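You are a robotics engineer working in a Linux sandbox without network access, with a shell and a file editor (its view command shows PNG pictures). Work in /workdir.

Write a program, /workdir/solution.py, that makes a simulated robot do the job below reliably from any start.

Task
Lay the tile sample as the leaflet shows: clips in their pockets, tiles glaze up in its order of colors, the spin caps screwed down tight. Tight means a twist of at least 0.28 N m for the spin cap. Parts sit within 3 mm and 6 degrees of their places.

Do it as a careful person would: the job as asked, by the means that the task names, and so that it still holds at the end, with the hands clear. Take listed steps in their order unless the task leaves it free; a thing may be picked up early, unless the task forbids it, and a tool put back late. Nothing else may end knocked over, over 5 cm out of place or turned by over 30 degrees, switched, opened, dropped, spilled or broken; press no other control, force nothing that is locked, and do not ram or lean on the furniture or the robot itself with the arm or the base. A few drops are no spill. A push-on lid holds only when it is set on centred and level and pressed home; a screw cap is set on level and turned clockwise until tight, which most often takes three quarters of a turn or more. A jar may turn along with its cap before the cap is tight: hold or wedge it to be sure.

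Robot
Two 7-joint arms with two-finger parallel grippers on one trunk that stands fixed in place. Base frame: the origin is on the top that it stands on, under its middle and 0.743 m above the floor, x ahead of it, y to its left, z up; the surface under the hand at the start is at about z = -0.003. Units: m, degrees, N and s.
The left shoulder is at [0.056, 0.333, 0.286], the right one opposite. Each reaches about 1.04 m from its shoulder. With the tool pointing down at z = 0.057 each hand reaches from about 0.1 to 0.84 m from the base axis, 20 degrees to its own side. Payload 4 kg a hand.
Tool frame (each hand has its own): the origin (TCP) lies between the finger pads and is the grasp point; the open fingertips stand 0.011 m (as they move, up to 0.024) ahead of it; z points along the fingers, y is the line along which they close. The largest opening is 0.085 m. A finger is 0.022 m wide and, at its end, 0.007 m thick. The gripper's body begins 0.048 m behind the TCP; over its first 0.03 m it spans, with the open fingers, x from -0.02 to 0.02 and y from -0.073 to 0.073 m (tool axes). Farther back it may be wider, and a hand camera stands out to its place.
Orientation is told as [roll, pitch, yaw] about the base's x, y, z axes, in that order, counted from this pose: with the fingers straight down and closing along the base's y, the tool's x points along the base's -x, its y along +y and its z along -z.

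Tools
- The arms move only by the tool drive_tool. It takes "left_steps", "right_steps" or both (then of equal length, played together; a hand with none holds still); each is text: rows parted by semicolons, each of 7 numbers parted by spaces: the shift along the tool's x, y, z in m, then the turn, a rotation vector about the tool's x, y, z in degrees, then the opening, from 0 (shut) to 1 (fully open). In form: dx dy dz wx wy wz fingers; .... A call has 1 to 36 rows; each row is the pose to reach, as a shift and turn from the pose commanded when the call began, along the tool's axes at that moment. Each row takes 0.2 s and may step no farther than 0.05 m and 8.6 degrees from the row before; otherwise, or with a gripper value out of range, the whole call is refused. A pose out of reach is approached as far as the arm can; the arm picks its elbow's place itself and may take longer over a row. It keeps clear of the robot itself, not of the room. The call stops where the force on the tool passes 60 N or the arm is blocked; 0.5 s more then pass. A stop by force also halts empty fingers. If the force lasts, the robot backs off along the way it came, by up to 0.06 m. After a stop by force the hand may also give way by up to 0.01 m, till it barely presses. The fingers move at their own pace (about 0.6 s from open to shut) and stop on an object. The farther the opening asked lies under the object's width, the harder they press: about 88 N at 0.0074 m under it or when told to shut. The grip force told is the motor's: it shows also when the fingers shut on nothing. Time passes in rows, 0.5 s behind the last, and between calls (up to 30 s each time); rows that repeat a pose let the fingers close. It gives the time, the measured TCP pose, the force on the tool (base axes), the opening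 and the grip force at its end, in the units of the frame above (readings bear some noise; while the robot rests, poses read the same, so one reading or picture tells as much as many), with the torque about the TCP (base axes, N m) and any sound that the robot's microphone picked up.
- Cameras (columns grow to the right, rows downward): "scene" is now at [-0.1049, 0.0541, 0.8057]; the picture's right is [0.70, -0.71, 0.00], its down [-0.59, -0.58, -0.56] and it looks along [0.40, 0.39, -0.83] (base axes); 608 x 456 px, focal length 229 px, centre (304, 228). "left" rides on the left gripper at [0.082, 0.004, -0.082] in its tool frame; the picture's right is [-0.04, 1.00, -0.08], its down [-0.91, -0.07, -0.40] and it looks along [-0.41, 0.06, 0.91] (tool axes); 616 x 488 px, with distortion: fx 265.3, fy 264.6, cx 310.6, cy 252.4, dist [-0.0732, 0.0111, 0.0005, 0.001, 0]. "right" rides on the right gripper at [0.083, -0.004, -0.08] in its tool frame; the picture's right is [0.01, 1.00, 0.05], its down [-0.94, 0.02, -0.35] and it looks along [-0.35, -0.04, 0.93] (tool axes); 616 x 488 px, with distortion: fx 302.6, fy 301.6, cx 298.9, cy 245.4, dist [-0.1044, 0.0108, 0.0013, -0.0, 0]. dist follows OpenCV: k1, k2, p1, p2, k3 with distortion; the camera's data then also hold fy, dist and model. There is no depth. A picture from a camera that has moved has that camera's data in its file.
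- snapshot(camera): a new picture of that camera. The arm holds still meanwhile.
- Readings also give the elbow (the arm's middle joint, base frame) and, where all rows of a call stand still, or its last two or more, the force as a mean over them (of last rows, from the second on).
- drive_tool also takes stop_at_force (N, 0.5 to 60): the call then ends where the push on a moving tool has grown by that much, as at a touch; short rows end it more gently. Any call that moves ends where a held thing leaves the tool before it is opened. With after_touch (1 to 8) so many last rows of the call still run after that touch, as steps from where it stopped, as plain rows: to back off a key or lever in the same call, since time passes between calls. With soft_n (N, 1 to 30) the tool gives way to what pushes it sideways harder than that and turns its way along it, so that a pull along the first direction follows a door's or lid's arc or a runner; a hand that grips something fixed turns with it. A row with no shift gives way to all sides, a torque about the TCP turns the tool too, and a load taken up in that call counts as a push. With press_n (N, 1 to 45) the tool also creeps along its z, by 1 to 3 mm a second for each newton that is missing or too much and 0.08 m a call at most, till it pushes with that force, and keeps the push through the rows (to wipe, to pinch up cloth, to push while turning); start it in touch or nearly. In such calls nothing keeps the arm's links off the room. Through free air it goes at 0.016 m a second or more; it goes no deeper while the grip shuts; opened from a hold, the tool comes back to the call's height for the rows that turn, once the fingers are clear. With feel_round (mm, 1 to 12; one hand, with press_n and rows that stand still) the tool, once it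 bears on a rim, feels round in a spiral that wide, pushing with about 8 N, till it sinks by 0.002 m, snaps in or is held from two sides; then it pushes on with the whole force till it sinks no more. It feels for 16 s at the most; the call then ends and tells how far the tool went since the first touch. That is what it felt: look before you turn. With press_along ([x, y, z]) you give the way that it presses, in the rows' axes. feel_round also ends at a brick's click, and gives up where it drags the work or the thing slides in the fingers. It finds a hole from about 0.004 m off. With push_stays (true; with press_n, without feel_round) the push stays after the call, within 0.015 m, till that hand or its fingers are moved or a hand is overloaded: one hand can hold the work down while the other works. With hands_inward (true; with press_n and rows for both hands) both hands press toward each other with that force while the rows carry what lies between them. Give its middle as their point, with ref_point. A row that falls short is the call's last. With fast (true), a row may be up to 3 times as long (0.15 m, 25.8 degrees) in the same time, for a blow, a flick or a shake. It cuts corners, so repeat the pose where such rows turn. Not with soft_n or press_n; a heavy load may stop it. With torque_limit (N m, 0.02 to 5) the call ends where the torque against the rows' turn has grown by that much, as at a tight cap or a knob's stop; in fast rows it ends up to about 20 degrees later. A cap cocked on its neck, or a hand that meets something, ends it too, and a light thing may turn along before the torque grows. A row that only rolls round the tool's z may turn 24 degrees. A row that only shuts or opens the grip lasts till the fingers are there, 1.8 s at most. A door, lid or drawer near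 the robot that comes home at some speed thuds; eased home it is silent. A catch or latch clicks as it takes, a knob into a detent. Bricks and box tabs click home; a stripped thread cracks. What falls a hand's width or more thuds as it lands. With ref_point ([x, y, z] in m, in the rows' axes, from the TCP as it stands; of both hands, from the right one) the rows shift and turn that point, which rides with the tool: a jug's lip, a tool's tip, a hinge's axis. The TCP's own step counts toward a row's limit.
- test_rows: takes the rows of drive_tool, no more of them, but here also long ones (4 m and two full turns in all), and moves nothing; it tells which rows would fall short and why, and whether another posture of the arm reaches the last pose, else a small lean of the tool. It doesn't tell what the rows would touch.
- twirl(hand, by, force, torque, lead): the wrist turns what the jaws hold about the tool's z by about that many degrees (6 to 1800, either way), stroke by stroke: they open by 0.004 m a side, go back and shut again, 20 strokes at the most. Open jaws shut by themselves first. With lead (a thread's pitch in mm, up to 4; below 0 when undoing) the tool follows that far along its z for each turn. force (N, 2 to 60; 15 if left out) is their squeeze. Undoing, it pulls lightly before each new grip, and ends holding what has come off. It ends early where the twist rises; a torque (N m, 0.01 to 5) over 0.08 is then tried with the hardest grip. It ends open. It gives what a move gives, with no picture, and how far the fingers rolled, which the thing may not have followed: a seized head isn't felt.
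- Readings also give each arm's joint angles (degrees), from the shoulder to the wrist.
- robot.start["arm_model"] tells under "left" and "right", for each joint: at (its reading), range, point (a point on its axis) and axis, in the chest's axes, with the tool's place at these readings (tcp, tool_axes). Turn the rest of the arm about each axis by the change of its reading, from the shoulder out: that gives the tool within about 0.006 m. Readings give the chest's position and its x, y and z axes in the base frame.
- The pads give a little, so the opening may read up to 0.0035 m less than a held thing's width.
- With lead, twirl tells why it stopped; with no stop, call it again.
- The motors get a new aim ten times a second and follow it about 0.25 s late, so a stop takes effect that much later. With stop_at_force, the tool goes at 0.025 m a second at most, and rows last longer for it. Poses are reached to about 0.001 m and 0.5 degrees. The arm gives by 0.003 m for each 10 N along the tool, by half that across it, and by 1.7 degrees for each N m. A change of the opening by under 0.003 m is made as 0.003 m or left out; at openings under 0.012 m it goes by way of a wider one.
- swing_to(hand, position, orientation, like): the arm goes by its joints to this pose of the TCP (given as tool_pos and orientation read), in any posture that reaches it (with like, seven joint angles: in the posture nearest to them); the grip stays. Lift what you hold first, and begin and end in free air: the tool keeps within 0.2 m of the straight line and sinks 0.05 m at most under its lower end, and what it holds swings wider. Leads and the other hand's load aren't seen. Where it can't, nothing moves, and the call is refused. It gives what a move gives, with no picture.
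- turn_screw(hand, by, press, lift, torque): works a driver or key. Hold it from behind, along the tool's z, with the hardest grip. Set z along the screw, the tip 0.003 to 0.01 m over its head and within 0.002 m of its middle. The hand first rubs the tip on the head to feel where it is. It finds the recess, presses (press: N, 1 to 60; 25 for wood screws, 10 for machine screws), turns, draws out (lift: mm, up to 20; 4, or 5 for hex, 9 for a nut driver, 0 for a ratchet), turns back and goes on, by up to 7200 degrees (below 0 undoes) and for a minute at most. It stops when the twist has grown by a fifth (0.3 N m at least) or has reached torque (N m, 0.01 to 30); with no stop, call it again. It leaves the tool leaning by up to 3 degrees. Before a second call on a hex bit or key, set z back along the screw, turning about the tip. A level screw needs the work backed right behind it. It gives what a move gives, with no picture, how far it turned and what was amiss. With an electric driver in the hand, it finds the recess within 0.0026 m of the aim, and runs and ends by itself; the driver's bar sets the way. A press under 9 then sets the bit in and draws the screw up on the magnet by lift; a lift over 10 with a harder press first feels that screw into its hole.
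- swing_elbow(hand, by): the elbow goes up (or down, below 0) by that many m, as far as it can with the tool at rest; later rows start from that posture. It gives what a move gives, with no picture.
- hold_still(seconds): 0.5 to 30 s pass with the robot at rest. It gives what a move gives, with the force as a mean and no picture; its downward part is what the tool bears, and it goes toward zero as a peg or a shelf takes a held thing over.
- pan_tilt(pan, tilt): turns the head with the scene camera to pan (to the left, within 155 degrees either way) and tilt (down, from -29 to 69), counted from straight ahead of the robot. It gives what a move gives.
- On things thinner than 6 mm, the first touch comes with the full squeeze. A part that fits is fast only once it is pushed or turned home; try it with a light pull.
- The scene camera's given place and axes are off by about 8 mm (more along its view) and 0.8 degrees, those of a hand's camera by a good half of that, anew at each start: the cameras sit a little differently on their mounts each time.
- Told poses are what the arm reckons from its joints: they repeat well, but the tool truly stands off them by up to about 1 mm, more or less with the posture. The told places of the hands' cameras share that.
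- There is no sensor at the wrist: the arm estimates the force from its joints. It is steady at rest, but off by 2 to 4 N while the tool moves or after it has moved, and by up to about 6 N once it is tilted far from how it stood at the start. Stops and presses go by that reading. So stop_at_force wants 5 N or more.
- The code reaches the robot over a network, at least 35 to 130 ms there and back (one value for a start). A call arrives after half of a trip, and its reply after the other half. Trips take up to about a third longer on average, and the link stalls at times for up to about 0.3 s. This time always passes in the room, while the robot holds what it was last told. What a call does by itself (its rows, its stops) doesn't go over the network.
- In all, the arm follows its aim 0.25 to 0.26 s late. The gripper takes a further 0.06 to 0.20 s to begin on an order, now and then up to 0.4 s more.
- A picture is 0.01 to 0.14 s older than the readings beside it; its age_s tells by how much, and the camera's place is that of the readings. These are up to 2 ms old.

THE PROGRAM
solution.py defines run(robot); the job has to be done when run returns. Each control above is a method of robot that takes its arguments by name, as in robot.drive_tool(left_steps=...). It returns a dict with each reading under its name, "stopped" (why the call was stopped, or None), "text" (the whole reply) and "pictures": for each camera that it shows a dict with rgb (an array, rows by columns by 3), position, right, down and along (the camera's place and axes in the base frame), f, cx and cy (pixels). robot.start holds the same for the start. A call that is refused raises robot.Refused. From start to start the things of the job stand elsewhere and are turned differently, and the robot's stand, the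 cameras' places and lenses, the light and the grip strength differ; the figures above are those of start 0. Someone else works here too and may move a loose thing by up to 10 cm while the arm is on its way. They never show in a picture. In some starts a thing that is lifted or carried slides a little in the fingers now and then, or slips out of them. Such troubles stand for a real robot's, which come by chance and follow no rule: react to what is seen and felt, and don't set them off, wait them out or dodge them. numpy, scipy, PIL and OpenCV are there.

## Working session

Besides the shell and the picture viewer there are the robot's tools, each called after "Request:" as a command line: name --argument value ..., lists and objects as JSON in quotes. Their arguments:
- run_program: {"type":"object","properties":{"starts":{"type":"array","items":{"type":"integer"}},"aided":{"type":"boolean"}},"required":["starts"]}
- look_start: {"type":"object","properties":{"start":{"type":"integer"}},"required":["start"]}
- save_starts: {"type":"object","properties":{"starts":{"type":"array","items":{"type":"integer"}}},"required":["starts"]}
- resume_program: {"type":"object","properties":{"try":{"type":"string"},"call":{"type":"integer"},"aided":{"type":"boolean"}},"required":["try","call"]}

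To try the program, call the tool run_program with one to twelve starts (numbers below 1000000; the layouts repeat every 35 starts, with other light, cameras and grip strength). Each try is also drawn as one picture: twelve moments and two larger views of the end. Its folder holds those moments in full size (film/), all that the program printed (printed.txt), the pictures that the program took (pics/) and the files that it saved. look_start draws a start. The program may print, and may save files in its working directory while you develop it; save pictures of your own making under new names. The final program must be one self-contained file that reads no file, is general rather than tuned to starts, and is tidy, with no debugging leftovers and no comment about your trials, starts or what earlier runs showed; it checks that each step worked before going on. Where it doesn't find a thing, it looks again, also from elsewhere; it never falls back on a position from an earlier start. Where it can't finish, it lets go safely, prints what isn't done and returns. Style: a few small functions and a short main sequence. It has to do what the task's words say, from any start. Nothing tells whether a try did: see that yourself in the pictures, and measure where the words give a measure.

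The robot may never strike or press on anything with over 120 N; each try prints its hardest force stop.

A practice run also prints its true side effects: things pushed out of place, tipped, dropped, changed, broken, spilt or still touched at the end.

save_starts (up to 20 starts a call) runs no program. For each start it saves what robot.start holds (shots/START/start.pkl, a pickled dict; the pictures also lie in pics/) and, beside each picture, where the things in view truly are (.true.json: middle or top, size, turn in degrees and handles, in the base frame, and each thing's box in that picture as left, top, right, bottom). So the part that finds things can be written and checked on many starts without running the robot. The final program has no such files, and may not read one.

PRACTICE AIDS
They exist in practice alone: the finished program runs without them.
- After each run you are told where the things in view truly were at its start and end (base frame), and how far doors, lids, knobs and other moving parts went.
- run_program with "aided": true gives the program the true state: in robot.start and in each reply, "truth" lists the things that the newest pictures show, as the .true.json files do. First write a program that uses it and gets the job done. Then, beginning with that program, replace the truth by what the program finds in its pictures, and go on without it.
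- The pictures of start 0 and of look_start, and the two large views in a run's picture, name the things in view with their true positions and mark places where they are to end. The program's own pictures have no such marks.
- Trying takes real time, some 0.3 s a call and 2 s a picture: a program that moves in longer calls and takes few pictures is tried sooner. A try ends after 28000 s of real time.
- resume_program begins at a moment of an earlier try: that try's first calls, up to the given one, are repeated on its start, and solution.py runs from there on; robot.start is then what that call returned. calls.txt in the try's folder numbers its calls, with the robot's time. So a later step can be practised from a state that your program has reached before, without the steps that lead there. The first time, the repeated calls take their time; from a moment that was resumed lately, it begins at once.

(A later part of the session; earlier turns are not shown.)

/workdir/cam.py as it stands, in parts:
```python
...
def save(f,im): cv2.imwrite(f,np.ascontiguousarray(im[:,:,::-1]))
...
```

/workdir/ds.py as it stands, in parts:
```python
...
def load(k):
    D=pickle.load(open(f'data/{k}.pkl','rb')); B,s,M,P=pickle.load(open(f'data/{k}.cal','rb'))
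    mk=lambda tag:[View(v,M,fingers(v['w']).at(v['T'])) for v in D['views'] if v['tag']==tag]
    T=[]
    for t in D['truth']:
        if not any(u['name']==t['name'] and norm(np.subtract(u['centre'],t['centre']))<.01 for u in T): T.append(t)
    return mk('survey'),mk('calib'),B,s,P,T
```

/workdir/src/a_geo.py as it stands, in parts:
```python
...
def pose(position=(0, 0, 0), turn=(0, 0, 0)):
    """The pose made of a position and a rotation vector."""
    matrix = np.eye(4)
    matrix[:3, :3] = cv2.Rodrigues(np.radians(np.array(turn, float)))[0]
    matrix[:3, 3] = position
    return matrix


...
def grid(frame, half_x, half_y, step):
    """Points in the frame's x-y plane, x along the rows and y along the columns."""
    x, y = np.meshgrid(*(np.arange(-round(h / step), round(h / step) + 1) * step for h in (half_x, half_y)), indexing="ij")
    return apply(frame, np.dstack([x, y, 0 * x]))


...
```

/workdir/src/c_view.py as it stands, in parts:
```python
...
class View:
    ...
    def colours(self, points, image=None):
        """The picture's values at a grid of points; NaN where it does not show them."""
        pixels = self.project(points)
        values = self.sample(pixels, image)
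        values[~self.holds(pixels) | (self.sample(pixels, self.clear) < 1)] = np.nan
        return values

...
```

```bash
cd /workdir && cat src/c_view.py src/d_board.py
```

```text
# ---------------------------------------------------------------- pictures and outline fitting

class View:
    """A picture with its camera. `cover` is the shape of the fingers in front of it."""

    def __init__(self, picture, mount=np.eye(4), cover=Shape()):
        self.rgb = cv2.GaussianBlur(np.asarray(picture["rgb"], np.float32), (0, 0), 0.7)
        axes = np.column_stack([picture[key] for key in ("right", "down", "along")])
        self.told = pose(picture["position"], Rotation.from_matrix(axes).as_rotvec(degrees=True))
        self.camera = self.told @ mount
        self.cover = cover + BASES
        self.focal = np.array([picture["f"], picture.get("fy", picture["f"])])
        self.centre = np.array([picture["cx"], picture["cy"]]) - 0.5
        self.lens = np.array(picture.get("dist", np.zeros(5)), float)
        self.clear = np.float32(~self.silhouette(self.cover, 6))

    @property
    def eye(self):
        return self.camera[:3, 3]

    def project(self, points):
        local = (points - self.eye) @ self.camera[:3, :3]
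        x, y = np.moveaxis(local[..., :2] / np.maximum(local[..., 2:], 1e-3), -1, 0).clip(-2.5, 2.5)
        k1, k2, p1, p2, k3 = self.lens
        r = np.minimum(x * x + y * y, 3.5)
        gain = 1 + r * (k1 + r * (k2 + r * k3)) + 2 * (p1 * y + p2 * x)
        return np.stack([x * gain + p2 * r, y * gain + p1 * r], -1) * self.focal + self.centre

    def rays(self, pixels):
        plain = cv2.undistortPoints(((pixels - self.centre) / self.focal).reshape(-1, 1, 2), np.eye(3), self.lens)
        return np.insert(plain.reshape(pixels.shape), 2, 1, axis=-1) @ self.camera[:3, :3].T

    def holds(self, pixels, border=4):
        return ((pixels >= border) & (pixels < np.array(self.rgb.shape[1::-1]) - 1 - border)).all(-1)

    def sample(self, pixels, image=None):
        """The picture's values at a two-dimensional array of pixels."""
        image = self.rgb if image is None else image
        return cv2.remap(image, pixels.astype(np.float32), None, cv2.INTER_LINEAR, borderMode=cv2.BORDER_REPLICATE)

    def colours(self, points, image=None):
        """The picture's values at a grid of points; NaN where it does not show them."""
        pixels = self.project(points)
        values = self.sample(pixels, image)
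        values[~self.holds(pixels) | (self.sample(pixels, self.clear) < 1)] = np.nan
        return values

    def silhouette(self, shape, grow=0):
        mask = np.zeros(self.rgb.shape[:2], np.uint8)
        for _, corners in shape.solids:
            points = np.linspace(*np.split(corners, 2), 12).reshape(-1, 3)
            points = points[unit(points - self.eye) @ self.camera[:3, 2] > 0.4]
            if len(points):
                cv2.fillConvexPoly(mask, cv2.convexHull(np.int32(self.project(points) * 16)), 1, shift=4)
        return cv2.dilate(mask, np.ones((2 * grow + 1, 2 * grow + 1))) > 0


def outline(view, shape, place, others):
    """The edge points that show against their background: in the shape's frame, as pixels, and their normals."""
    solid = shape.at(place)
    points, along, face, other_face = np.moveaxis(solid.edges, 1, 0)
    sight = unit(view.eye - points)
    keep = np.flatnonzero(((sight * face).sum(1) * (sight * other_face).sum(1) < 0) & view.holds(view.project(points)))
    behind = points - 0.1 * sight * (norm(face + other_face, axis=1, keepdims=True) > 0.1)
    keep = keep[~solid.hides(view.eye, behind[keep], -1e-4) & ~view.cover.hides(view.eye, points[keep], 0.0015)
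                & ~others.hides(view.eye, points[keep], 0.001)]
    pixels = view.project(points[keep])
    normals = unit(view.project(points[keep] + 1e-4 * along[keep]) - pixels)[:, ::-1] * (1, -1)
    outward = view.project(points[keep] + 1e-4 * (face + other_face)[keep]) - pixels
    return shape.edges[keep, 0], pixels, normals * np.where((outward * normals).sum(1) < 0, -1, 1)[:, None]


def match_edges(view, shape, place, others, reach):
    """Shift the whole outline onto the picture's edges, then find the step in colour next to each of its
    points. Gives points, pixels, normals and weights."""
    points, pixels, normals = outline(view, shape, place, others)
    if len(points) == 0:
        return points, pixels, normals, np.zeros(0)
    offsets = np.arange(-reach - 1, reach + 1.1, 0.25)
    profile = view.sample(pixels[:, None] + offsets[:, None] * normals[:, None])
    slope = 4 * ndimage.gaussian_filter1d(profile, 2, axis=1, order=1, mode="nearest")
    sharp = norm(slope - 0.6 * slope.mean(-1, keepdims=True), axis=-1)
    peak = (sharp[:, 1:-1] > sharp[:, :-2]) & (sharp[:, 1:-1] >= sharp[:, 2:])
    shifts = grid(np.eye(4), reach, reach, reach / 8)[..., :2].reshape(-1, 2)
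    moves = normals @ shifts[norm(shifts, axis=1) <= reach].T
    support = np.take_along_axis(np.minimum(sharp, 12), np.int32(4 * (moves - offsets[0]) + 0.5), 1)
    common = moves[:, (support * (1 - 0.25 * (moves / reach) ** 2)).sum(0).argmax(), None]
    best = (peak * sharp[:, 1:-1] * np.exp(-((offsets[1:-1] - common) / (1 + reach / 3)) ** 2)).argmax(1) + 1
    before, here, after = (sharp[np.arange(len(best)), best + k] for k in (-1, 0, 1))
    found = offsets[best] + np.clip(0.125 * (after - before) / np.maximum(2 * here - before - after, 1e-6), -0.2, 0.2)
    return points, pixels + found[:, None] * normals, normals, np.clip(here / 5 - 0.4, 0, 1)


def misfit(view, matches, place):
    points, pixels, normals, weights = matches
    return ((view.project(apply(place, points)) - pixels) * normals).sum(1) * weights


def fit(views, shape, place, freedom, others=Shape(), reaches=(8, 5, 3, 2)):
    """Refine a pose until the shape's outline lies on the pictures' edges. `freedom` tells how far it is
    expected to be off along and about its own axes. Gives the pose and the share of the outline that fits."""
    def moved(step):
        return place @ pose(*np.split(step * freedom, 2))

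    def errors(step):
        return np.concatenate([misfit(view, match, moved(step)) for view, match in zip(views, matches)])

    step = np.zeros(6)
    for reach in reaches:
        matches = [match_edges(view, shape, moved(step), others, reach) for view in views]
        step = robust_solve(errors, step, reach / 4)
    return moved(step), share_fitted(errors(step), matches)


def share_fitted(errors, matches):
    weights = np.concatenate([match[3] for match in matches])
    return ((abs(errors) < 1.3 * weights) & (weights > 0.3)).sum() / max(len(weights), 12)


def robust_solve(errors, step, tolerance):
    """Least squares that ignores errors far over the tolerance and holds each unknown loosely near zero."""
    for _ in range(2):
        error = errors(step)
        slope = np.column_stack([(errors(step + 1e-3 * axis) - error) * 1e3 for axis in np.eye(len(step))])
        change = np.zeros(len(step))
        for _ in range(4):
            weighted = slope.T / (1 + ((error + slope @ change) / tolerance) ** 2)
            change = -np.linalg.solve(weighted @ slope + np.eye(len(step)), weighted @ error + step)
        step = step + change
    return step


# ---------------------------------------------------------------- the board and the leaflet

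def middle_value(stack, share=0.5):
    """The quantile over the first axis, leaving out NaN."""
    count = np.isfinite(stack).sum(0, keepdims=True)
    return np.take_along_axis(np.sort(stack, 0), np.int32(np.maximum(count - 1, 0) * share), 0)[0]


def unlikeness(colour):
    """How far a colour, taken relative to the table's, lies from each of the glazes."""
    hue, saturation, value = np.vstack([cv2.cvtColor(np.float32([[colour]]), cv2.COLOR_RGB2HSV)[0], *GLAZES.values()]).T
    tint, light = saturation * np.exp(1j * np.radians(hue)), 0.4 * np.log(value + 0.01)
    return np.nan_to_num(np.hypot(abs(tint[1:] - tint[0]), light[1:] - light[0]), nan=1)


def find_board(views):
    """Match the pattern of the wooden rails and pockets. Gives the score, the pose and the scale."""
    step = 0.004
    points = grid(pose((0.35, 0.2, 0.012)), 0.45, 0.8, step)
    colour = np.log(np.nan_to_num(middle_value([view.colours(points) for view in views])) + 10)
    wood = np.minimum(cv2.morphologyEx(1.5 * colour[..., 0] - colour[..., 2], cv2.MORPH_TOPHAT, np.ones((11, 11))), 0.4)
    wood[::2] += 0.01
    found = []
    for yaw, scale in itertools.product(range(-24, 25, 2), np.arange(0.88, 1.13, 0.03)):
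        local = grid(pose(-0.005 * UP, -yaw * UP), 0.17, 0.17, step) / scale
        frame, bed, hollows = (np.clip(0.5 - shape.distance(local) / step, 0, 1) for shape in (FRAME, BED, HOLLOWS))
        score = cv2.matchTemplate(wood, np.float32(frame - bed + hollows), cv2.TM_CCOEFF_NORMED,
                                  mask=np.float32(FRAME.distance(local) < 0.01))
        at = np.add(np.unravel_index(score.argmax(), score.shape), len(local) // 2)
        found.append((score.max(), pose(points[tuple(at)], yaw * UP), scale))
    return max(found, key=lambda entry: entry[0])


def calibrate(views, board, scale, mount):
    """Solve for the board's pose, the kit's scale and how the camera truly sits, all at once.
    Gives them with the share of the board's lines that fit."""
    freedom = np.array([0.01, 0.01, 0.01, 0.05, 0.05, 2] + [0.005] * 3 + [0.5] * 3 + [0.03])

    def unpack(step):
        shift, turn, slip, twist, growth = np.split(step * freedom, [3, 6, 9, 12])
        for view in views:
            view.camera = view.told @ mount @ pose(slip, twist)
        return board @ pose(shift, turn), scale + growth[0], mount @ pose(slip, twist)

    def errors(step):
        place, size, _ = unpack(step)
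        stretched = place @ np.diag([size / matched_size] * 3 + [1])
        return np.concatenate([misfit(view, match, stretched) for view, match in zip(views, matches)])

    step = np.zeros(13)
    for reach in (14, 10, 6, 4, 3, 2, 2):
        matched_place, matched_size, _ = unpack(step)
        matches = [match_edges(view, BOARD_LINES.scaled(matched_size), matched_place, Shape(), reach) for view in views]
        step = robust_solve(errors, step, reach / 4)
    return *unpack(step), share_fitted(errors(step), matches)


def find_sheet(views, board, table):
    """The leaning plane behind the board in which the pictures agree on the print.
    Its x runs down the sheet, its y to the reader's right, and its origin is on the table."""
    def plane(distance, yaw, lean):
        foot = apply(board, (distance / 100, 0, table - board[2, 3]))
        return pose(foot) @ turned(heading(board[:, 0]) + 180 + 3 * yaw) @ pose(turn=(0, 60 + 3 * lean, 0))

    def discord(numbers, step):
        points = grid(plane(*numbers) @ pose((-0.11, 0, 0)), 0.1, 0.15, step)
        greys = [np.log(view.colours(points).sum(-1) + 60) for view in views]
        prints = np.array([cv2.GaussianBlur(grey, (3, 3), 1) - cv2.GaussianBlur(grey, (9, 9), 4) for grey in greys]).clip(-0.2, 0.2)
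        power = np.nansum(prints ** 2, 0)
        return (power - np.nansum(prints, 0) ** 2).sum() / ((power * (np.isfinite(prints).sum(0) - 1)).sum() + 1)

    best = min(itertools.product(np.arange(12, 32, 0.8), range(-4, 5), [0]), key=lambda n: discord(n, 0.008))
    best = minimize(discord, best, (0.003,), "Nelder-Mead",
                    options=dict(initial_simplex=best + 0.5 * np.eye(4, 3), xatol=0.02, fatol=0.001))
    return plane(*best.x), -best.fun


def read_leaflet(views, sheet):
    """The space that the leaflet takes up, and the tile colours in its plan from above, far to near."""
    step = 0.0015
    points = grid(sheet @ pose((-0.1, 0, 0)), 0.1, 0.45, step)
    page = np.nan_to_num(middle_value([view.colours(points) for view in views], 0.7))
    light = np.log(page.min(-1) + 20)
    ink = ndimage.binary_fill_holes(cv2.morphologyEx(light, cv2.MORPH_BLACKHAT, np.ones((1, 91))) > 0.4)
    _, _, blobs, _ = cv2.connectedComponentsWithStats(np.uint8(ndimage.binary_opening(ink, np.ones((17, 17)))))
    plans = [(x, y, w, h) for x, y, w, h, area in blobs[1:] if area > 0.9 * w * h and 35 < w < 85 and 1.2 < h / w < 1.5]
    if len(plans) != 1:
        raise Trouble("the leaflet's plan cannot be read")
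    x, y, w, h = plans[0]
    rows = [round(y + h * (0.5 - slot / 0.2444)) for slot, _ in SLOTS]
    paper = np.median(page[y:y + h, x + w + 3:x + w + 12], (0, 1))
    stripes = [np.median(page[row - 2:row + 3, x + w // 7:x + w - w // 7], (0, 1)) for row in rows]
    _, order = linear_sum_assignment([unlikeness(2 * stripe / paper) for stripe in stripes])
    rise = ndimage.gaussian_filter1d(np.quantile(light[30:-6], 0.8, axis=0), 2, order=1)
    across = (np.arange(len(rise)) - x) / w
    left, right = (rise * (abs(across + 3.8) < 0.35)).argmax(), (rise * (abs(across - 1.6) < 0.2)).argmin()
    width = (right - left) * step
    section = np.array([(0, 0), (-0.73, 0), (-0.23, -0.41)]) * width
    stand = prism(section, -width / 2, width / 2, 1).at(sheet @ pose((0, (left + right) * step / 2 - 0.45, 0), (90, 0, 0)))
    return stand, [list(GLAZES)[k] for k in order]
```

```bash
cd /workdir && cat src/e_parts.py src/f_hand.py col2.py
```

```text
# ---------------------------------------------------------------- finding the parts

ON_LEVEL = np.array([0.003, 0.003, 0.0001, 0.01, 0.01, 8])
ANY_WAY = np.array([0.003, 0.003, 0.003, 5, 5, 5])


class Part:
    """A clip, tile or cap. Its pose has its origin in the middle of its underside."""

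    def __init__(self, kind, place, scale):
        self.kind, self.name, self.place, self.shape, self.score = kind, kind, place, SHAPES[kind].scaled(scale), 0

    @property
    def solid(self):
        return self.shape.at(self.place)


def solids(parts, start=Shape()):
    return sum((part.solid for part in parts), start)


def consensus(values):
    """The mean over the views, held down where few of them show the point."""
    return np.nansum(values, 0) / np.maximum(np.isfinite(values).sum(0), 3)


def coloured(view, kind, neutral):
    hue, saturation, value = cv2.split(cv2.cvtColor(np.float32(view.rgb / neutral), cv2.COLOR_RGB2HSV))
    return np.float32((abs(wrap(hue - HUES[kind][0])) < HUES[kind][1]) & (saturation > 0.48) & (value > 0.3))


def measure(views, part, freedom, others, neutral, reaches=(5, 3, 2, 2)):
    """Fit the part to the views, and score it by how well its outline and its colour agree with them."""
    part.place, share = fit(views, part.shape, part.place, freedom, others, reaches)
    if part.kind == "tile":
        face = [view.colours(grid(part.place @ pose(0.009 * UP), 0.06, 0.01, 0.01)) for view in views]
        distances = unlikeness(middle_value(np.reshape(face, (-1, 3)), 0.4) / neutral)
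        part.name, part.score = list(GLAZES)[distances.argmin()] + " tile", share - max(distances.min() - 0.2, 0)
        return part
    sides = [np.zeros((1, 2))]
    for view in views:
        _, pixels, normals = outline(view, part.shape.without_lines(), part.place, others)
        if len(pixels):
            sides.append(view.sample(pixels[:, None] + normals[:, None] * [[-1.5], [3]], coloured(view, part.kind, neutral)))
    part.score = (share + np.vstack(sides).mean(0) @ (1, -1)) / 2
    return part


def tile_guesses(views, level, scale):
    """Poses on that level where the pictures show four edges that make a tile."""
    step = 0.0025
    points = grid(raised(level, 0.009 * scale), 0.45, 0.55, step)
    slopes = (np.gradient(np.log(view.colours(points) + 20), axis=(0, 1)) for view in views)
    field = consensus([np.dstack([(dx ** 2 - dy ** 2).sum(-1), (2 * dx * dy).sum(-1)])
                       / ((dx ** 2 + dy ** 2).sum(-1, keepdims=True) + 0.003) for dx, dy in slopes])
    scores = []
    for yaw in range(0, 180, 3):
        spots, along, _, _ = np.moveaxis(SHAPES["tile"].scaled(scale).at(turned(yaw)).edges, 1, 0)
        x, y, _ = np.cross(along, UP).T
        kernel = np.zeros((75, 75, 2))
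        np.add.at(kernel, tuple(np.int32(spots[:, :2] / step + 37.5).T), np.column_stack([x * x - y * y, 2 * x * y]))
        scores.append(sum(cv2.filter2D(np.float32(field[..., k]), -1, kernel[..., k]) for k in (0, 1)) / len(spots))
    best, yaws = np.max(scores, 0), 3 * np.argmax(scores, 0) + heading(level[:, 0])
    peaks = (best == ndimage.maximum_filter(best, 21)) & (best > 0.4)
    return [pose(point - 0.009 * scale * UP, yaw * UP) for point, yaw in zip(points[peaks], yaws[peaks])]


def lumps(views, masks, level, known):
    """Clumps of points in space that most views show in the masks."""
    space = np.array([grid(raised(level, z), 0.45, 0.55, 0.003) for z in np.arange(0.002, 0.06, 0.004)])
    solid = np.array([consensus([view.colours(layer, mask) for view, mask in zip(views, masks)]) for layer in space]) > 0.6
    solid[solid] = known.distance(space[solid]) > 0.003
    labels, count = ndimage.label(ndimage.binary_dilation(solid.any(0)))
    clumps = [space[solid & (labels == label)] for label in range(1, count + 1)]
    return [clump for clump in clumps if 6 < len(clump) < 2500]


def best_overlap(views, masks, shape, middle, tilt):
    """The pose with that tilt, near the middle, in which the shape lies best within the masks."""
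    inside = np.vstack([np.linspace(corners, corners.mean(0), 6)[1:4].reshape(-1, 3) for _, corners in shape.solids])
    places = [pose(middle + shift, yaw * UP) @ pose(turn=tilt) @ pose(-height * UP) for yaw in range(0, 360, 12)
              for height in (0.003, 0.007, 0.011, 0.016, 0.022, 0.03)
              for shift in grid(np.eye(4), 0.003, 0.003, 0.003).reshape(-1, 3)]
    spots = np.array([apply(place, inside) for place in places])
    soft = [view.colours(spots, cv2.blur(mask, (5, 5))) for view, mask in zip(views, masks)]
    return places[consensus(soft).mean(1).argmax()]


def candidates(views, kind, level, scale, neutral, known):
    """Measured guesses for parts of a kind. Those that do not stand flat on the table need a better fit."""
    def tried(place, freedom, doubt):
        part = measure(views, Part(kind, place, scale), freedom, known, neutral)
        part.score -= doubt
        return part

    if kind == "tile":
        yield from (tried(place, ON_LEVEL, 0) for place in tile_guesses(views, level, scale))
        for height in (0.007, BOARD_HEIGHT, 0.023):
            yield from (tried(place, ANY_WAY, 0.15) for place in tile_guesses(views, raised(level, height * scale), scale))
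        return
    masks = [coloured(view, kind, neutral) for view in views]
    for lump in lumps(views, masks, level, known + BOARD.scaled(scale).at(raised(level, BOARD_HEIGHT * scale))):
        place = best_overlap(views, masks, SHAPES[kind].scaled(scale), lump.mean(0), (0, 0, 0))
        places = [place @ turned(yaw) for yaw in (range(0, 180, 30) if kind == "clip" else [0])]
        standing = [tried(raised(place, level[2, 3] - place[2, 3]), ON_LEVEL, 0) for place in places]
        yield from standing
        if max(part.score for part in standing) < 0.85:
            for tilt in ((108, 0, 0), (0, 108, 0) if kind == "clip" else (180, 0, 0)):
                places.append(best_overlap(views, masks, SHAPES[kind].scaled(scale), lump.mean(0), tilt))
            yield from (tried(place, ANY_WAY, 0.1) for place in places)


def find_parts(views, level, scale, neutral, fixed):
    """All tiles, clips and caps that the views show."""
    parts = []
    for kind, count in (("tile", 1), ("clip", 3), ("cap", 3)):
        for part in sorted(candidates(views, kind, level, scale, neutral, solids(parts, fixed)), key=lambda p: -p.score):
            core = 0.7 * part.solid.edges[:, 0] + 0.3 * part.solid.corners().mean(0)
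            alike = [other for other in parts if other.kind == kind]
            if (part.score > 0.6 and solids(alike, fixed).distance(core).min() > (0 if kind == "tile" else 0.003)):
                if [other.name for other in alike].count(part.name) < count:
                    parts.append(part)
                else:
                    REST.append(part)
    return parts
REST = []


def relief(view, neighbours):
    """Points in space on the edges that the view shows, by stereo with views from close beside it."""
    pixels = np.dstack(np.meshgrid(*(np.arange(0, size, 2) for size in view.rgb.shape[1::-1])))
    rays = view.rays(pixels)
    depths = 1 / np.linspace(1.3, 11, 90)

    def detail(source, depth):
        grey = np.log(source.colours(view.eye + depth * rays).sum(-1) + 60)
        return grey - cv2.GaussianBlur(grey, (5, 5), 2)

    own = detail(view, 1)
    costs = [sum(abs(detail(other, depth) - own) for other in neighbours) for depth in depths]
    costs = np.nan_to_num([cv2.GaussianBlur(cost, (7, 7), 2) for cost in costs], nan=9)
    best, least = costs.argmin(0), costs.min(0)
    rival = np.where(abs(np.arange(len(depths))[:, None, None] - best) > 4, costs, 9).min(0)
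    sure = (least + 0.01 < 0.6 * rival) & (least + 0.01 < 1.3 * cv2.GaussianBlur(abs(own), (7, 7), 2))
    points = (view.eye + depths[best, None] * rays)[sure]
    return points[cKDTree(points).query_ball_point(points, 0.01, return_length=True) > 10]


# ---------------------------------------------------------------- the hand

def stance_of(tool):
    """The pose as the arm sees it: the wrist's bearing and distance from the shoulder's axis, the TCP's height,
    where the camera faces (0 is outward) and the tool's lean. Moves that are straight in these suit the joints."""
    wrist = apply(tool, WRIST) - SHOULDER
    local = turned(-heading(wrist)) @ tool @ DOWN
    lean = unit(np.array([-local[1, 2], local[0, 2], 0])) * tilt_of(local)
    return np.array([heading(wrist), norm(wrist[:2]), tool[2, 3], heading((pose(turn=-lean) @ local)[:, 0]), *lean[:2]])


def tool_at(stance):
    bearing, distance, height, facing, *lean = stance
    tool = pose(SHOULDER, bearing * UP) @ pose((distance, 0, 0), (*lean, 0)) @ turned(facing) @ DOWN @ pose(-WRIST)
    return raised(tool, height - tool[2, 3])


def straight(start, end, step=0.03, turn=8):
    change = inv(start) @ end
    shift, twist = change[:3, 3], turn_of(change)
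    count = int(max(norm(shift) / step, norm(twist) / turn)) + 1
    return [start @ pose(shift * share, twist * share) for share in np.linspace(0, 1, count + 1)[1:]]


def sweep(start, end, bulge=0):
    """Poses from start to end round the shoulder, bulging outward by so much on the way."""
    first, last = stance_of(start), stance_of(end)
    shares = np.linspace(0, 1, int((abs(last - first) / (4, 0.025, 0.025, 6, 5, 5)).max() + abs(bulge) / 0.015) + 2)
    return [tool_at(first + (last - first) * s + np.eye(6)[1] * bulge * np.sin(np.pi * s)) for s in shares[1:]]


def lookout(point, facing, pitch=0):
    """A tool pose for a picture, as near to the point as the arm gets with a slight lean."""
    offset = point - SHOULDER
    rise = offset[2] - WRIST[2]
    distance = np.clip(norm(offset[:2]), 0.265, np.sqrt(0.66 ** 2 - rise ** 2))
    lean = np.clip(np.degrees((distance - norm(offset[:2])) / -WRIST[2]), -20, 10)
    return tool_at([heading(offset), distance, point[2], facing, 0, lean]) @ pose(turn=(0, pitch, 0))


class Hand:
    """The left hand. `aim` is the pose last commanded, `load` the part held and `hold` its pose in the tool frame."""

    def __init__(self, robot):
        self.robot, self.reply = robot, robot.start
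        self.aim, self.opening = self.tool, self.read("width")
        self.mount, self.load, self.hold = np.eye(4), None, np.eye(4)

    def read(self, name):
        return self.reply["left_" + name]

    @property
    def tool(self):
        turn = Rotation.from_euler("xyz", self.read("orientation"), degrees=True).as_rotvec(degrees=True)
        return pose(self.read("tool_pos"), turn) @ turned(180) @ DOWN

    def rows(self, path):
        changes = inv(self.aim) @ np.array(path)
        opening = np.clip(self.opening / 0.085, 0, 1)
        return ";".join(" ".join(f"{value:.5f}" for value in (*c[:3, 3], *turn_of(c), opening)) for c in changes)

    def reaches(self, path):
        try:
            return "fall short" not in self.robot.test_rows(left_steps=self.rows(path))["text"]
        except self.robot.Refused:
            return False

    def drive(self, poses, step=0.045, turn=8, **options):
        """Move through the poses. Tells whether one of the options ended the move; any other stop is a trouble."""
        path = [row for start, end in zip([self.aim, *poses], poses) for row in straight(start, end, step, turn)]
        for first in range(0, len(path), 36):
            rows = path[first:first + 36]
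            self.reply = self.robot.drive_tool(left_steps=self.rows(rows), **options)
            stopped, short = self.reply["stopped"], "out of reach" in self.reply["text"]
            self.aim = self.tool if stopped or short or "press_n" in options else rows[-1]
            if short or (stopped and not options):
                raise Trouble(stopped or "the arm fell short")
            if stopped:
                return True
        return False

    def settle(self, goal, within=0.0004):
        """Move to the goal and correct until the readings agree with it across the table."""
        self.drive([goal], 0.01)
        for _ in range(6):
            error = inv(self.tool) @ goal
            if abs(self.tool - goal)[:2, 3].max() < within and norm(error[:3, 3]) < 0.001 and norm(turn_of(error)) < 0.5:
                break
            self.drive([self.aim @ pose(0.7 * error[:3, 3], 0.7 * turn_of(error))])
            self.aim = goal

    def feel_down(self, depth, step=0.001):
        """Lower the hand until it bears lightly on something, twice at the same height. Tells whether it did."""
        goal, height = raised(self.aim, -depth), np.inf
        while self.drive([goal], step, stop_at_force=6):
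            if self.tool[2, 3] > height - 0.0012:
                return True
            height = self.tool[2, 3]
        return False

    def grip(self, opening):
        self.opening = opening
        self.drive([self.aim])

    def look(self):
        self.reply = self.robot.hold_still(seconds=0.5)
        picture = self.robot.snapshot(camera="left")["pictures"]["left"]
        return View(picture, self.mount, fingers(self.read("width")).at(self.tool))

    def swing(self, side, position, bearing):
        """Bring an arm into its plain posture, elbow up, with the camera to one side."""
        self.reply = self.robot.swing_to(hand=side, position=list(position), orientation=[0, 0, wrap(bearing + 90)],
                                         like=[-bearing, 5, 0, 90, 0, 85, 90])
        self.aim = self.tool


import pickle
def run(robot):
    h=Hand(robot); log=[]; truth={}
    snap=robot.snapshot
    def look(tag,cam='left'):
        h.reply=robot.hold_still(seconds=.5); r=snap(camera=cam); log.append(dict(r['pictures'][cam],tag=tag,T=h.tool,w=h.read('width')))
        for t in r.get('truth',[]): truth[(t['name'],tuple(t['centre']))]=t
        return View(r['pictures'][cam])
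    up=lambda side:';'.join(f'0 0 {-(.4-robot.start[side+"_tool_pos"][2])*k/6:.4f} 0 0 0 1' for k in range(1,7))
    robot.drive_tool(left_steps=up('left'),right_steps=up('right'))
    h.swing('right',(.2,-.62,.4),-64)
    q,B,s=find_board([look('scene','scene')]); print(q)
    T=lookout(B[:3,3]*(1,1,0)+.4*UP,-90); h.swing('left',T[:3,3],stance_of(T)[0])
    spots=[(.1,0),(.1,.26),(-.15,.26),(-.12,0),(-.1,-.24),(.1,-.26)]
    def visit(T,tag):
        p=sweep(h.aim,T)
        if not h.reaches(p[::-3][::-1]): print('skip',T[:3,3]); return
        h.drive(p); look(tag)
        if tag=='survey':
            for d in((.03,0,0),(0,.03,0)): h.drive([T@pose(d)]); look('side')
    for f,S in((-80,spots),(80,spots[::-1])):
        for x,y in S: visit(lookout(apply(B,(x,y,.33)),f),'survey')
    for f,t,z in((80,0,.2),(80,0,.1),(60,20,.12),(80,-20,.14),(0,0,.13),(-80,-20,.14),(-60,20,.12),(-80,0,.1)):
        visit(lookout(apply(B,(0,0,z)),f,t),'calib')
    h.opening=.03
    h.drive(sweep(h.aim,pose((.17,.05,.56),(0,0,-80))@DOWN)); robot.pan_tilt(pan=10,tilt=30); look('self','scene')
    h.drive(sweep(h.aim,pose((.17,.05,.56),(0,0,-170))@DOWN)); look('self','scene')
    pickle.dump(dict(views=log,truth=list(truth.values())),open('data.pkl','wb'))
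```

```bash
cd /workdir && cat ds.py t8.py t9.py t10.py pr.sh dbg.py; ls data runs | head -120
```

```text
import pickle,sys,time,glob
from cam import save, grid as mgrid
from dbg import overlay
import core as S
from core import *
np.set_printoptions(suppress=True,precision=2,linewidth=200)
KS=sorted(int(f[5:-4]) for f in glob.glob('data/*.pkl'))
def kind(t): return 'tile' if 'sample' in t['name'] else 'clip' if 'leveling' in t['name'] else 'cap' if 'spin' in t['name'] else None
def load(k):
    D=pickle.load(open(f'data/{k}.pkl','rb')); B,s,M,P=pickle.load(open(f'data/{k}.cal','rb'))
    mk=lambda tag:[View(v,M,fingers(v['w']).at(v['T'])) for v in D['views'] if v['tag']==tag]
    T=[]
    for t in D['truth']:
        if not any(u['name']==t['name'] and norm(np.subtract(u['centre'],t['centre']))<.01 for u in T): T.append(t)
    return mk('survey'),mk('calib'),B,s,P,T
from ds import *
for k in [int(a) for a in sys.argv[1:]] or KS:
    V,C,B,s,P,T=load(k); L=raised(B,-BOARD_HEIGHT*s); t0=time.time()
    stand,cols=read_leaflet(V,P)
    t=[t for t in T if t['name']=='tile leaflet'][0]; c=apply(inv(pose(t['centre'],(0,0,t['yaw']))),stand.corners())
    G=grid(L,.15,.3,.005); m=middle_value([v.colours(G) for v in V]); n=np.nanmedian(m[FRAME.scaled(s).at(B).distance(G)>.01],0)
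    S.REST.clear(); parts=find_parts(V,L,s,n,stand); out=[]
    for p in parts:
        t=min((t for t in T if kind(t)==p.kind),key=lambda t:norm(p.place[:2,3]-t['centre'][:2]))
        out.append([norm(p.place[:2,3]-t['centre'][:2])*1e3,abs(p.place[2,3]-L[2,3])*1e3,abs(wrap(heading(p.place[:,0])-t['yaw'],180))*(p.kind!='cap'),tilt_of(p.place),-p.score])
    out=np.array(out); pickle.dump((stand,parts,n),open(f"data/{k}.parts","wb"))
    print(k,len(parts),'leaf',((abs(c).max(0))*2e3).round(0),"".join(c[0] for c in cols),*[out[[p.kind==kk for p in parts]].max(0).round(2) for kk in SHAPES],[(p.name,round(float(p.score),2)) for p in S.REST][:2],'%.0fs'%(time.time()-t0))
from ds import *
ims=[]
for k,kd,xy in((19,'cap',(.105,-.148)),(9,'clip',(.274,.143)),(3,'tile',(.05,.452)),(8,'tile',(.04,.166))):
    V,C,B,s,P,T=load(k); L=raised(B,-BOARD_HEIGHT*s)
    G=grid(L,.15,.3,.005); m=middle_value([v.colours(G) for v in V]); n=np.nanmedian(m[FRAME.scaled(s).at(B).distance(G)>.01],0)
    for t in T:
        if kind(t)!=kd: continue
        p=measure(V,Part(kd,pose(t['centre'][:2]+[L[2,3]],(0,0,t['yaw'])),s),ON_LEVEL,Shape(),n); print(k,p.name,t['centre'],round(p.score,2),round(fit(V,p.shape,p.place,ON_LEVEL,reaches=(2,))[1],2))
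        if norm(np.subtract(t['centre'][:2],xy))<.01:
            W=sorted(V,key=lambda v:-len(outline(v,p.shape,p.place,Shape())[0])/norm(v.eye-p.place[:3,3])**2)
            ims+=[overlay(S,v,[(p.shape,p.place)],zoom=4 if kd!='tile' else 1.6,size=50 if kd!='tile' else 125) for v in W[:6]]
save('v/a.png',mgrid(ims,6))
from ds import *
ims=[]
for k in(5,11,19,24,32,8):
    V,C,B,s,P,T=load(k); L=raised(B,-BOARD_HEIGHT*s); stand,parts,n=pickle.load(open(f'data/{k}.parts','rb')); t0=time.time()
    pts=find_clutter(V,L,n,solids(parts,stand+BOARD.scaled(s).at(B))); print(len(pts),time.time()-t0)
    im=np.nan_to_num(middle_value([v.colours(grid(L@turned(180),.42,.56,.0025)) for v in V])).astype(np.uint8)
    for x,y,z in apply(inv(L),pts): cv2.circle(im,(int((.56-y)/.0025),int((.42-x)/.0025)),1,cv2.applyColorMap(np.uint8([[255-z*850]]),cv2.COLORMAP_JET)[0,0].tolist(),-1)
    for t in T:
        if 'goose' in t['name']:
            c=apply(inv(L)@pose(t['centre'],(0,0,t['yaw'])),np.array([(1,1,0),(-1,1,0),(-1,-1,0),(1,-1,0)])*t['size']/2)
            cv2.polylines(im,[np.int32(np.c_[.56-c[:,1],.42-c[:,0]]/.0025)],True,(255,255,255))
    ims.append(im)
save('v/a.png',mgrid(ims,3))
#!/bin/bash
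d=$(ls -d /workdir/runs/* | tail -1); echo $d
sed -e 's/; the commanded pose.*//' -e 's/stopped in row [0-9]* (left hand)://' -e "s/the left tool went since the first touch/went/" $d/printed.txt | cut -c1-${1:-200}
import numpy as np, cv2
from cam import grid, save, truth, load
import pickle
np.set_printoptions(suppress=True,precision=2,linewidth=170)
def overlay(S,view,items,zoom=4,size=110,at=None,others=None):
    px=[S.outline(view,sh,T,others or S.Shape())[1] for sh,T in items]
    c=(px[0].min(0)+px[0].max(0))/2 if at is None and len(px[0]) else np.array(at if at is not None else (308,244))
    size=np.array([size,size]) if np.isscalar(size) else np.array(size)
    o=c-size/2
    M=np.array([[zoom,0,-o[0]*zoom],[0,zoom,-o[1]*zoom]],float)
    im=cv2.warpAffine(view.rgb,M,tuple((size*zoom).astype(int)),flags=cv2.INTER_CUBIC).clip(0,255).astype(np.uint8)
    for k,p in enumerate(px):
        for u in (p-o)*zoom: cv2.circle(im,(int(round(u[0])),int(round(u[1]))),1,[(0,255,255),(255,0,255),(0,255,0)][k%3],-1)
    return im
data:
0.cal
0.parts
0.pkl
1.cal
1.parts
1.pkl
11.cal
11.parts
11.pkl
16.cal
16.parts
16.pkl
19.cal
19.parts
19.pkl
21.cal
21.parts
21.pkl
24.cal
24.parts
24.pkl
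3.cal
3.parts
3.pkl
30.cal
30.parts
30.pkl
32.cal
32.parts
32.pkl
33.cal
33.parts
33.pkl
5.cal
5.parts
5.pkl
8.cal
8.parts
8.pkl
9.cal
9.parts
9.pkl

runs:
003_start1
004_start1
005_start1
006_start1
007_start1
008_start1
009_start1
010_start1
011_start1
012_start1
013_start1
014_start1
015_start1
016_start0
016_start1
016_start8
017_start11
017_start16
017_start19
017_start21
017_start24
017_start3
017_start30
017_start32
017_start33
017_start5
017_start9
018_start54
018_start59
018_start67
```

```bash
cd /workdir && cat lib1.py e1.py e2.py e3.py e4.py; cat shots/0/*.true.json | head -c 3000; ls shots/0
```

```text
import pickle
np.set_printoptions(suppress=True,precision=1,linewidth=200)
DOWN=pose(turn=(0,180,0)); SC=1.0207
BOARD=pose([.3416,.0400,.0065],[0,0,.38]); TABLE=-.0086
def board_shape(s,a=.1064,b=.076,w=.0158,h=.0036,p=.0537,q=.04,px=.0164,py=.0144,d=.002):
    sh=rim(box((a+w)*s,(b+w)*s,0,h*s,spacing=.008))+rim(box(a*s,b*s,0,h*s,spacing=.008),-1)
    for c in((p,q),(0,-q),(-p,q)):
        c=np.array(c)*s
        sh+=rim(box(px*s,py*s,-1,0,c,.005),-1)+rim(box(px*s,py*s,-1,-d*s,c,.005))
    return sh
BS=board_shape(SC)
CLIP=box(.014*SC,.016*SC,0,.0014)+box(.006*SC,.00125*SC,.0014,.0455*SC)
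CAP=cylinder(.02*SC,0,.0024)+cylinder(.0128*SC,.006,.026*SC)+rim(cylinder(.007*SC,0,.026*SC),0)
TILE=box(.075*SC,.025*SC,.001,.0093)
POCK=[BOARD@pose(np.array(c)*SC,(0,0,90)) for c in((.0537,.04,-.002),(0,-.04,-.002),(-.0537,.04,-.002))]
SLOT=[BOARD@pose((k*.0537*SC,0,0),(0,0,90)) for k in(1.5,.5,-.5,-1.5)]
def tip(w): return np.interp(w,[0,.025,.05,.07,.085],[.024,.0238,.0208,.0162,.011])
def fingers(w):
    s=Shape()
    for k in(-1,1):
        s+=box(.011,.004,tip(w)-.038,tip(w),(0,k*(w/2+.0036)),1)+box(.02,.016,-.06,tip(w)-.025,(0,k*(w/2+.017)),1)
    return s+box(.025,.07,-.08,-.04,spacing=1)
class Hand:
    def __init__(s,robot):
        s.r=robot; s.last=robot.start; s.aim=s.pose; s.w=s.g('width'); s.log=[]
        if s.g('finger_force')>10: s.w=max(0,s.w-.01)
    def g(s,k): return s.last['left_'+k]
    @property
    def pose(s):
        T=pose(s.g('tool_pos')); T[:3,:3]=Rotation.from_euler('xyz',s.g('orientation'),degrees=True).as_matrix(); return T@DOWN
    def call(s,n,**k):
        s.last=getattr(s.r,n)(**k)
        x=[l for l in s.last['text'].split('\n') if not l.startswith(('right_','left_','chest','head','clock','left joints'))]
        if x: print('   !',str(x)[:330])
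        return s.last
    def drive(s,path,**k):
        B=inv(s.aim)
        t=';'.join(' '.join('%.5f'%v for v in[*(B@T)[:3,3],*turn_of(B@T),min(1,s.w/.085)]) for T in path)
        r=s.call('drive_tool',left_steps=t,**k)
        s.aim=s.pose if r['stopped'] or 'press_n' in k or 'out of reach' in r['text'] else path[-1]
        return r
    def go(s,T,step=.04,**k):
        D=inv(s.aim)@T; n=int(max(1,np.ceil(norm(D[:3,3])/step),np.ceil(norm(turn_of(D))/8)))
        return s.drive([s.aim@pose(D[:3,3]*i/n,turn_of(D)*i/n) for i in range(1,n+1)],**k)
    def grip(s,w): s.w=w; s.drive([s.aim])
    def look(s,tag=''):
        s.call('hold_still',seconds=.5)
        p=s.r.snapshot(camera='left')['pictures']['left']; s.log.append(dict(p,tag=tag,T=s.pose,w=s.g('width')))
        pickle.dump(s.log,open('views.pkl','wb'))
        return View(p,MOUNT,fingers(s.g('width')).at(s.pose))
    def show(s,tag,ref=np.eye(4),held=np.eye(4)):
        print(tag,d6(inv(ref)@s.pose@held),'cmd',d6(inv(ref)@s.aim@held)[:3],'F',s.g('force'),'T',s.g('ft_torque'),s.g('width'),s.g('finger_force'))
def d6(T): return np.r_[T[:3,3]*1000,turn_of(T)]
def pick(h,shape,T,tipz,w,wopen):
    G=pose((0,0,tipz+tip(w)))@DOWN
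    h.w=wopen
    h.go(raised(h.aim,.13-h.aim[2,3])); h.go(raised(T@G,.1)); h.go(raised(T@G,.05)); v=h.look('above')
    T,q=fit([v],shape,T,np.array([.002,.002,.0002,.01,.01,3 if shape is not CAP else .01]))
    h.go(T@G,.01); h.grip(max(0,w-.01)); h.show('grasp',T,inv(G)); P=h.pose
    h.go(raised(h.aim,.08),.01); v=h.look('held')
    A,q=fit([v],shape,h.pose@inv(G),np.array([.002,.0003,.0005,.2,1,.3]))
    held=inv(h.pose)@A; print(' held',d6(G@held),q,'kin',d6(G@inv(P)@T),h.g('joint angles'))
    return held
def run(robot):
    h=Hand(robot); rng=np.random.default_rng(1)
    h.call('swing_to',hand='right',position=[.2,-.62,.36],orientation=[0,0,30],like=[-65,5,0,100,0,75,-85])
    h.call('swing_to',hand='left',position=[0.36,0.25,0.25],orientation=[0,0,90],like=[15,15,0,110,0,55,75]); h.aim=h.pose
    for k,(x,y,a) in enumerate(((.171,.028,116),(.26,-.115,116),(.286,-.211,90))):
        held=pick(h,CLIP,pose([x,y,TABLE],[0,0,a]),.018,.0025,.02)
        P=POCK[k]; at=lambda x,y,z:P@pose(np.array([x,y,z])/1000)@inv(held)
        h.go(at(0,0,60)); h.go(at(0,0,6),.01); v=h.look('hover')
        B,q=fit([v],BS,BOARD,np.array([.001,.001,.001,.2,.2,.2]),CLIP.at(h.pose@held)); print(' board',d6(inv(BOARD)@B),q)
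        P=B@inv(BOARD)@P
        for i in range(6):
            o=rng.uniform(-1.5,1.5,2)*(i<5)
            h.go(at(*o,8)); h.aim=h.pose; h.go(at(*o,4.5)); t=h.last['clock']
            h.drive([h.aim]*3,press_n=8,feel_round=3); h.show(f'feel {o} {h.last["clock"]-t:.1f}s',P,held)
        h.look('seated'); h.aim=h.pose; h.grip(.015); h.go(at(0,0,40),.01); v=h.look('after')
        A,q=fit([v],CLIP,P,np.array([.002,.002,.001,3,3,3])); print(' after',d6(inv(P)@A),q)
    h.go(at(0,0,80))
def run(robot):
    h=Hand(robot)
    clips=Shape()
    for P in POCK: clips+=CLIP.at(P)
    laid=Shape()
    for k,(x,y,a,d) in enumerate(((.384,.255,86,.005),(.452,.252,87,.004),(.309,.288,77,.003))):
        held=pick(h,TILE,pose([x,y,TABLE],[0,0,a]),.0102-d,.051,.06)
        P=SLOT[k]; sg=-(-1)**k
        at=lambda x,y,z,a=0:P@pose(np.array([x,y,z])/1000,(0,0,a))@inv(held)
        h.go(at(0,0,70,6*sg)); h.go(at(0,0,16,6*sg),.01); h.go(at(0,0,14,1.5*sg),.01); v=h.look('hover')
        A,q=fit([v],TILE,h.pose@held,np.array([.001,.0003,.0003,.2,.3,.3]),clips); print(' tile',d6(inv(h.pose@held)@A),q); held=inv(h.pose)@A
        B,q=fit([v],BS,BOARD,np.array([.001,.001,.001,.2,.2,.2]),TILE.at(h.pose@held)+clips+laid); print(' board',d6(inv(BOARD)@B),q)
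        P=B@inv(BOARD)@P
        h.go(at(0,0,7),.005); h.show('low',P,held)
        h.go(at(0,0,-3),.001,stop_at_force=5); h.show('touch',P,held); h.look('touch')
        h.grip(.056); h.show('open',P,held); h.go(at(0,0,50),.01); v=h.look('after')
        B,q=fit([v],BS,BOARD,np.array([.001,.001,.001,.2,.2,.2]),TILE.at(P)+clips+laid); P=B@inv(BOARD)@SLOT[k]
        A,q=fit([v],TILE,P,np.array([.002,.002,.002,3,3,3]),clips+laid); print(' after',d6(inv(P)@A),q)
        laid+=TILE.at(P)
    h.go(at(0,0,80))
def run(robot):
    h=Hand(robot)
    laid=Shape()
    for P in SLOT[:3]: laid+=TILE.at(P)
    for k,(x,y) in enumerate(((.374,-.107),(.446,-.138))):
        held=pick(h,CAP,pose([x,y,TABLE],[0,0,150 if k==0 else 90]),.010,.028,.05)
        P=raised(POCK[k],.002)
        at=lambda x,y,z,a=0:P@pose(np.array([x,y,z])/1000,(0,0,a))@inv(held)
        h.go(at(0,0,70)); h.go(at(0,0,55,60),.01); v=h.look('hover'); h.show('hover',P,held)
        h.go(at(0,0,5,60),.002,stop_at_force=5); h.show('touch',P,held); h.look('touch')
        if k==0:
            for i in range(4):
                a=h.aim
                h.drive([a@turned(10*j) for j in range(1,4)],press_n=5,torque_limit=.3); h.show('turn',P,held)
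            h.look('turned')
            h.grip(.04); h.show('open',P,held); h.look('open'); h.go(h.aim@turned(-150))
        for i in range(2):
            h.call('twirl',hand='left',by=720,torque=.35,lead=3); h.aim=h.pose; h.w=h.g('width'); h.show(f'twirl {h.last["clock"]}',P,held); print(h.g('joint angles'))
            print([t for t in h.last.get('truth',[]) if 'spin' in str(t)])
        h.look('done'); h.go(raised(h.aim,.07),.01); h.look('after')
def run(robot):
    h=Hand(robot)
    tr=lambda:[t['yaw'] for t in h.last.get('truth',[]) if 'spin' in str(t) or 'clip' in str(t)]
    for k in(1,0):
        held=inv(pose((0,0,.011+tip(.028)))@DOWN)
        P=raised(POCK[k],.002)
        at=lambda x,y,z,a=0:P@pose(np.array([x,y,z])/1000,(0,0,a))@inv(held)
        h.w=.04
        h.go(at(0,0,70,0)); h.go(at(0,0,70,60)); h.go(at(-1,-.5,12.5,60),.01); v=h.look('hover'); h.show('hover',P,held)
        if k==1:
            for tq in(.35,.35,.5,.7):
                h.call('twirl',hand='left',by=720,torque=tq,lead=4); h.aim=h.pose; h.w=h.g('width'); h.show(f'twirl {tq} {h.last["clock"]}',P,held); print(tr())
            continue
        h.go(at(-1,-.5,12.5,90))
        h.grip(0); h.show('grip',P,held)
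        a=h.aim
        h.drive([a@pose((0,0,.004*j*10/360),(0,0,10*j)) for j in range(1,16)],torque_limit=.5); h.show(f'turn',P,held)
        for i in range(36):
            h.drive([h.aim@turned(2.5)]); T=h.g('ft_torque')
            print(i,d6(inv(P)@h.pose@held)[5].round(1),T[2],h.g('force'),tr(),h.g('width'))
        h.grip(.04); h.show('open',P,held); print(tr())
        h.look('done'); h.go(raised(h.aim,.07),.01); h.look('after')
pics
start.pklcat: 'shots/0/*.true.json': No such file or directory
```

View /workdir/start0/pics/000_scene.png

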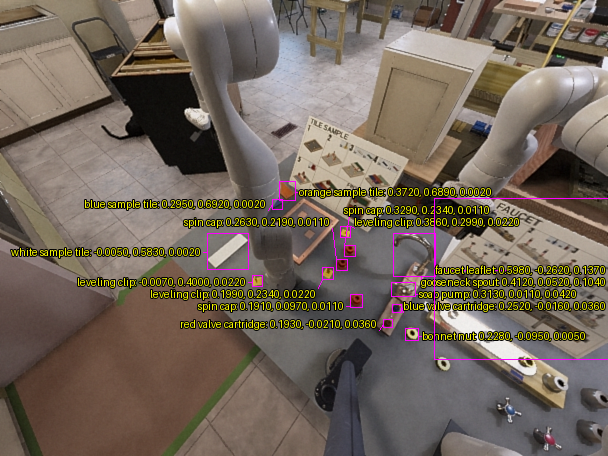

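```bash
cd /workdir && cat tab.py; cat > t11.py <<'E'
from ds import *
V,C,B,s,P,T=load(1)
pts=grid(P@pose((-.12,0,0)),.13,.25,.0005)
best=sorted(V+C,key=lambda v:-np.isfinite(v.colours(pts)[...,0]).sum()/norm(v.eye-pts.mean((0,1)))**1.5)
im=np.nan_to_num(best[0].colours(pts)).astype(np.uint8)
save('v/a.png',im)
for t in T: print({k:v for k,v in t.items() if k!='box'})
E
python t11.py; ls shots/0/pics
```

```text
import pickle, json, numpy as np
names=set()
for s in range(40):
    st=pickle.load(open(f'shots/{s}/start.pkl','rb'))
    th={}
    T=json.load(open(f'shots/{s}/pics/000_scene.true.json'))['things']
    print('S',s,'L',st['left_tool_pos'],'R',st['right_tool_pos'],st['head pan, tilt'])
    o=''
    for t in T:
        names.add(t['name'])
        if any(k in t['name'] for k in('tile','clip','cap','board','frame','tray')):
            o+=f" {t['name'].replace(' sample tile','').replace('leveling ','').replace('spin ','')}({t['centre'][0]:.2f},{t['centre'][1]:.2f},{t['yaw']:.0f}{',T%d'%t['tilt'] if t['tilt'] else ''})"
    print('  ',o)
    sz={t['name']:(t['size'],t['foot_top_z']) for t in T}
    print('  ',sz.get('green sample tile'),sz.get('leveling clip'),sz.get('spin cap'))
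print(names)
{'name': 'green sample tile', 'centre': [0.384, 0.255, -0.003], 'size': [0.153, 0.051, 0.01], 'yaw': 86.0, 'tilt': 0, 'foot_top_z': [-0.008, 0.002]}
{'name': 'white sample tile', 'centre': [0.452, 0.252, -0.003], 'size': [0.153, 0.051, 0.01], 'yaw': -93.0, 'tilt': 0, 'foot_top_z': [-0.008, 0.002]}
{'name': 'orange sample tile', 'centre': [0.309, 0.288, -0.003], 'size': [0.153, 0.051, 0.01], 'yaw': -103.0, 'tilt': 0, 'foot_top_z': [-0.008, 0.002]}
{'name': 'blue sample tile', 'centre': [0.063, 0.171, -0.003], 'size': [0.153, 0.051, 0.01], 'yaw': 5.0, 'tilt': 0, 'foot_top_z': [-0.008, 0.002]}
{'name': 'leveling clip', 'centre': [0.171, 0.028, 0.015], 'size': [0.029, 0.033, 0.047], 'yaw': -64.0, 'tilt': 0, 'foot_top_z': [-0.008, 0.038]}
{'name': 'leveling clip', 'centre': [0.26, -0.115, 0.015], 'size': [0.029, 0.033, 0.047], 'yaw': -64.0, 'tilt': 0, 'foot_top_z': [-0.008, 0.038]}
{'name': 'leveling clip', 'centre': [0.286, -0.211, 0.015], 'size': [0.029, 0.033, 0.047], 'yaw': 90.0, 'tilt': 0, 'foot_top_z': [-0.008, 0.038]}
{'name': 'spin cap', 'centre': [0.374, -0.107, 0.005], 'size': [0.041, 0.039, 0.027], 'yaw': 172.0, 'tilt': 0, 'foot_top_z': [-0.008, 0.018]}
{'name': 'spin cap', 'centre': [0.446, -0.138, 0.005], 'size': [0.041, 0.039, 0.027], 'yaw': 150.0, 'tilt': 0, 'foot_top_z': [-0.008, 0.018]}
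{'name': 'spin cap', 'centre': [0.146, -0.188, 0.005], 'size': [0.041, 0.039, 0.027], 'yaw': -119.0, 'tilt': 0, 'foot_top_z': [-0.008, 0.018]}
{'name': 'tile leaflet', 'centre': [0.61, 0.041, 0.132], 'size': [0.444, 0.204, 0.281], 'yaw': -90.0, 'tilt': 0, 'foot_top_z': [-0.008, 0.272]}
{'name': 'bonnet nut', 'centre': [0.292, -0.526, 0.0], 'size': [0.036, 0.034, 0.016], 'yaw': -61.0, 'tilt': 0, 'foot_top_z': [-0.008, 0.008]}
{'name': 'red valve cartridge', 'centre': [0.23, -0.417, 0.031], 'size': [0.023, 0.023, 0.062], 'yaw': -90.0, 'tilt': 0, 'foot_top_z': [0.0, 0.062]}
{'name': 'blue valve cartridge', 'centre': [0.29, -0.416, 0.031], 'size': [0.023, 0.023, 0.062], 'yaw': -90.0, 'tilt': 0, 'foot_top_z': [0.0, 0.062]}
{'name': 'soap pump', 'centre': [0.352, -0.394, 0.037], 'size': [0.03, 0.075, 0.074], 'yaw': -160.0, 'tilt': 0, 'foot_top_z': [-0.001, 0.074]}
{'name': 'gooseneck spout', 'centre': [0.455, -0.361, 0.099], 'size': [0.038, 0.141, 0.201], 'yaw': -180.0, 'tilt': 2, 'foot_top_z': [-0.004, 0.202]}
000_left.json
000_left.png
000_left.true.json
000_right.json
000_right.png
000_right.true.json
000_scene.json
000_scene.png
000_scene.true.json
```

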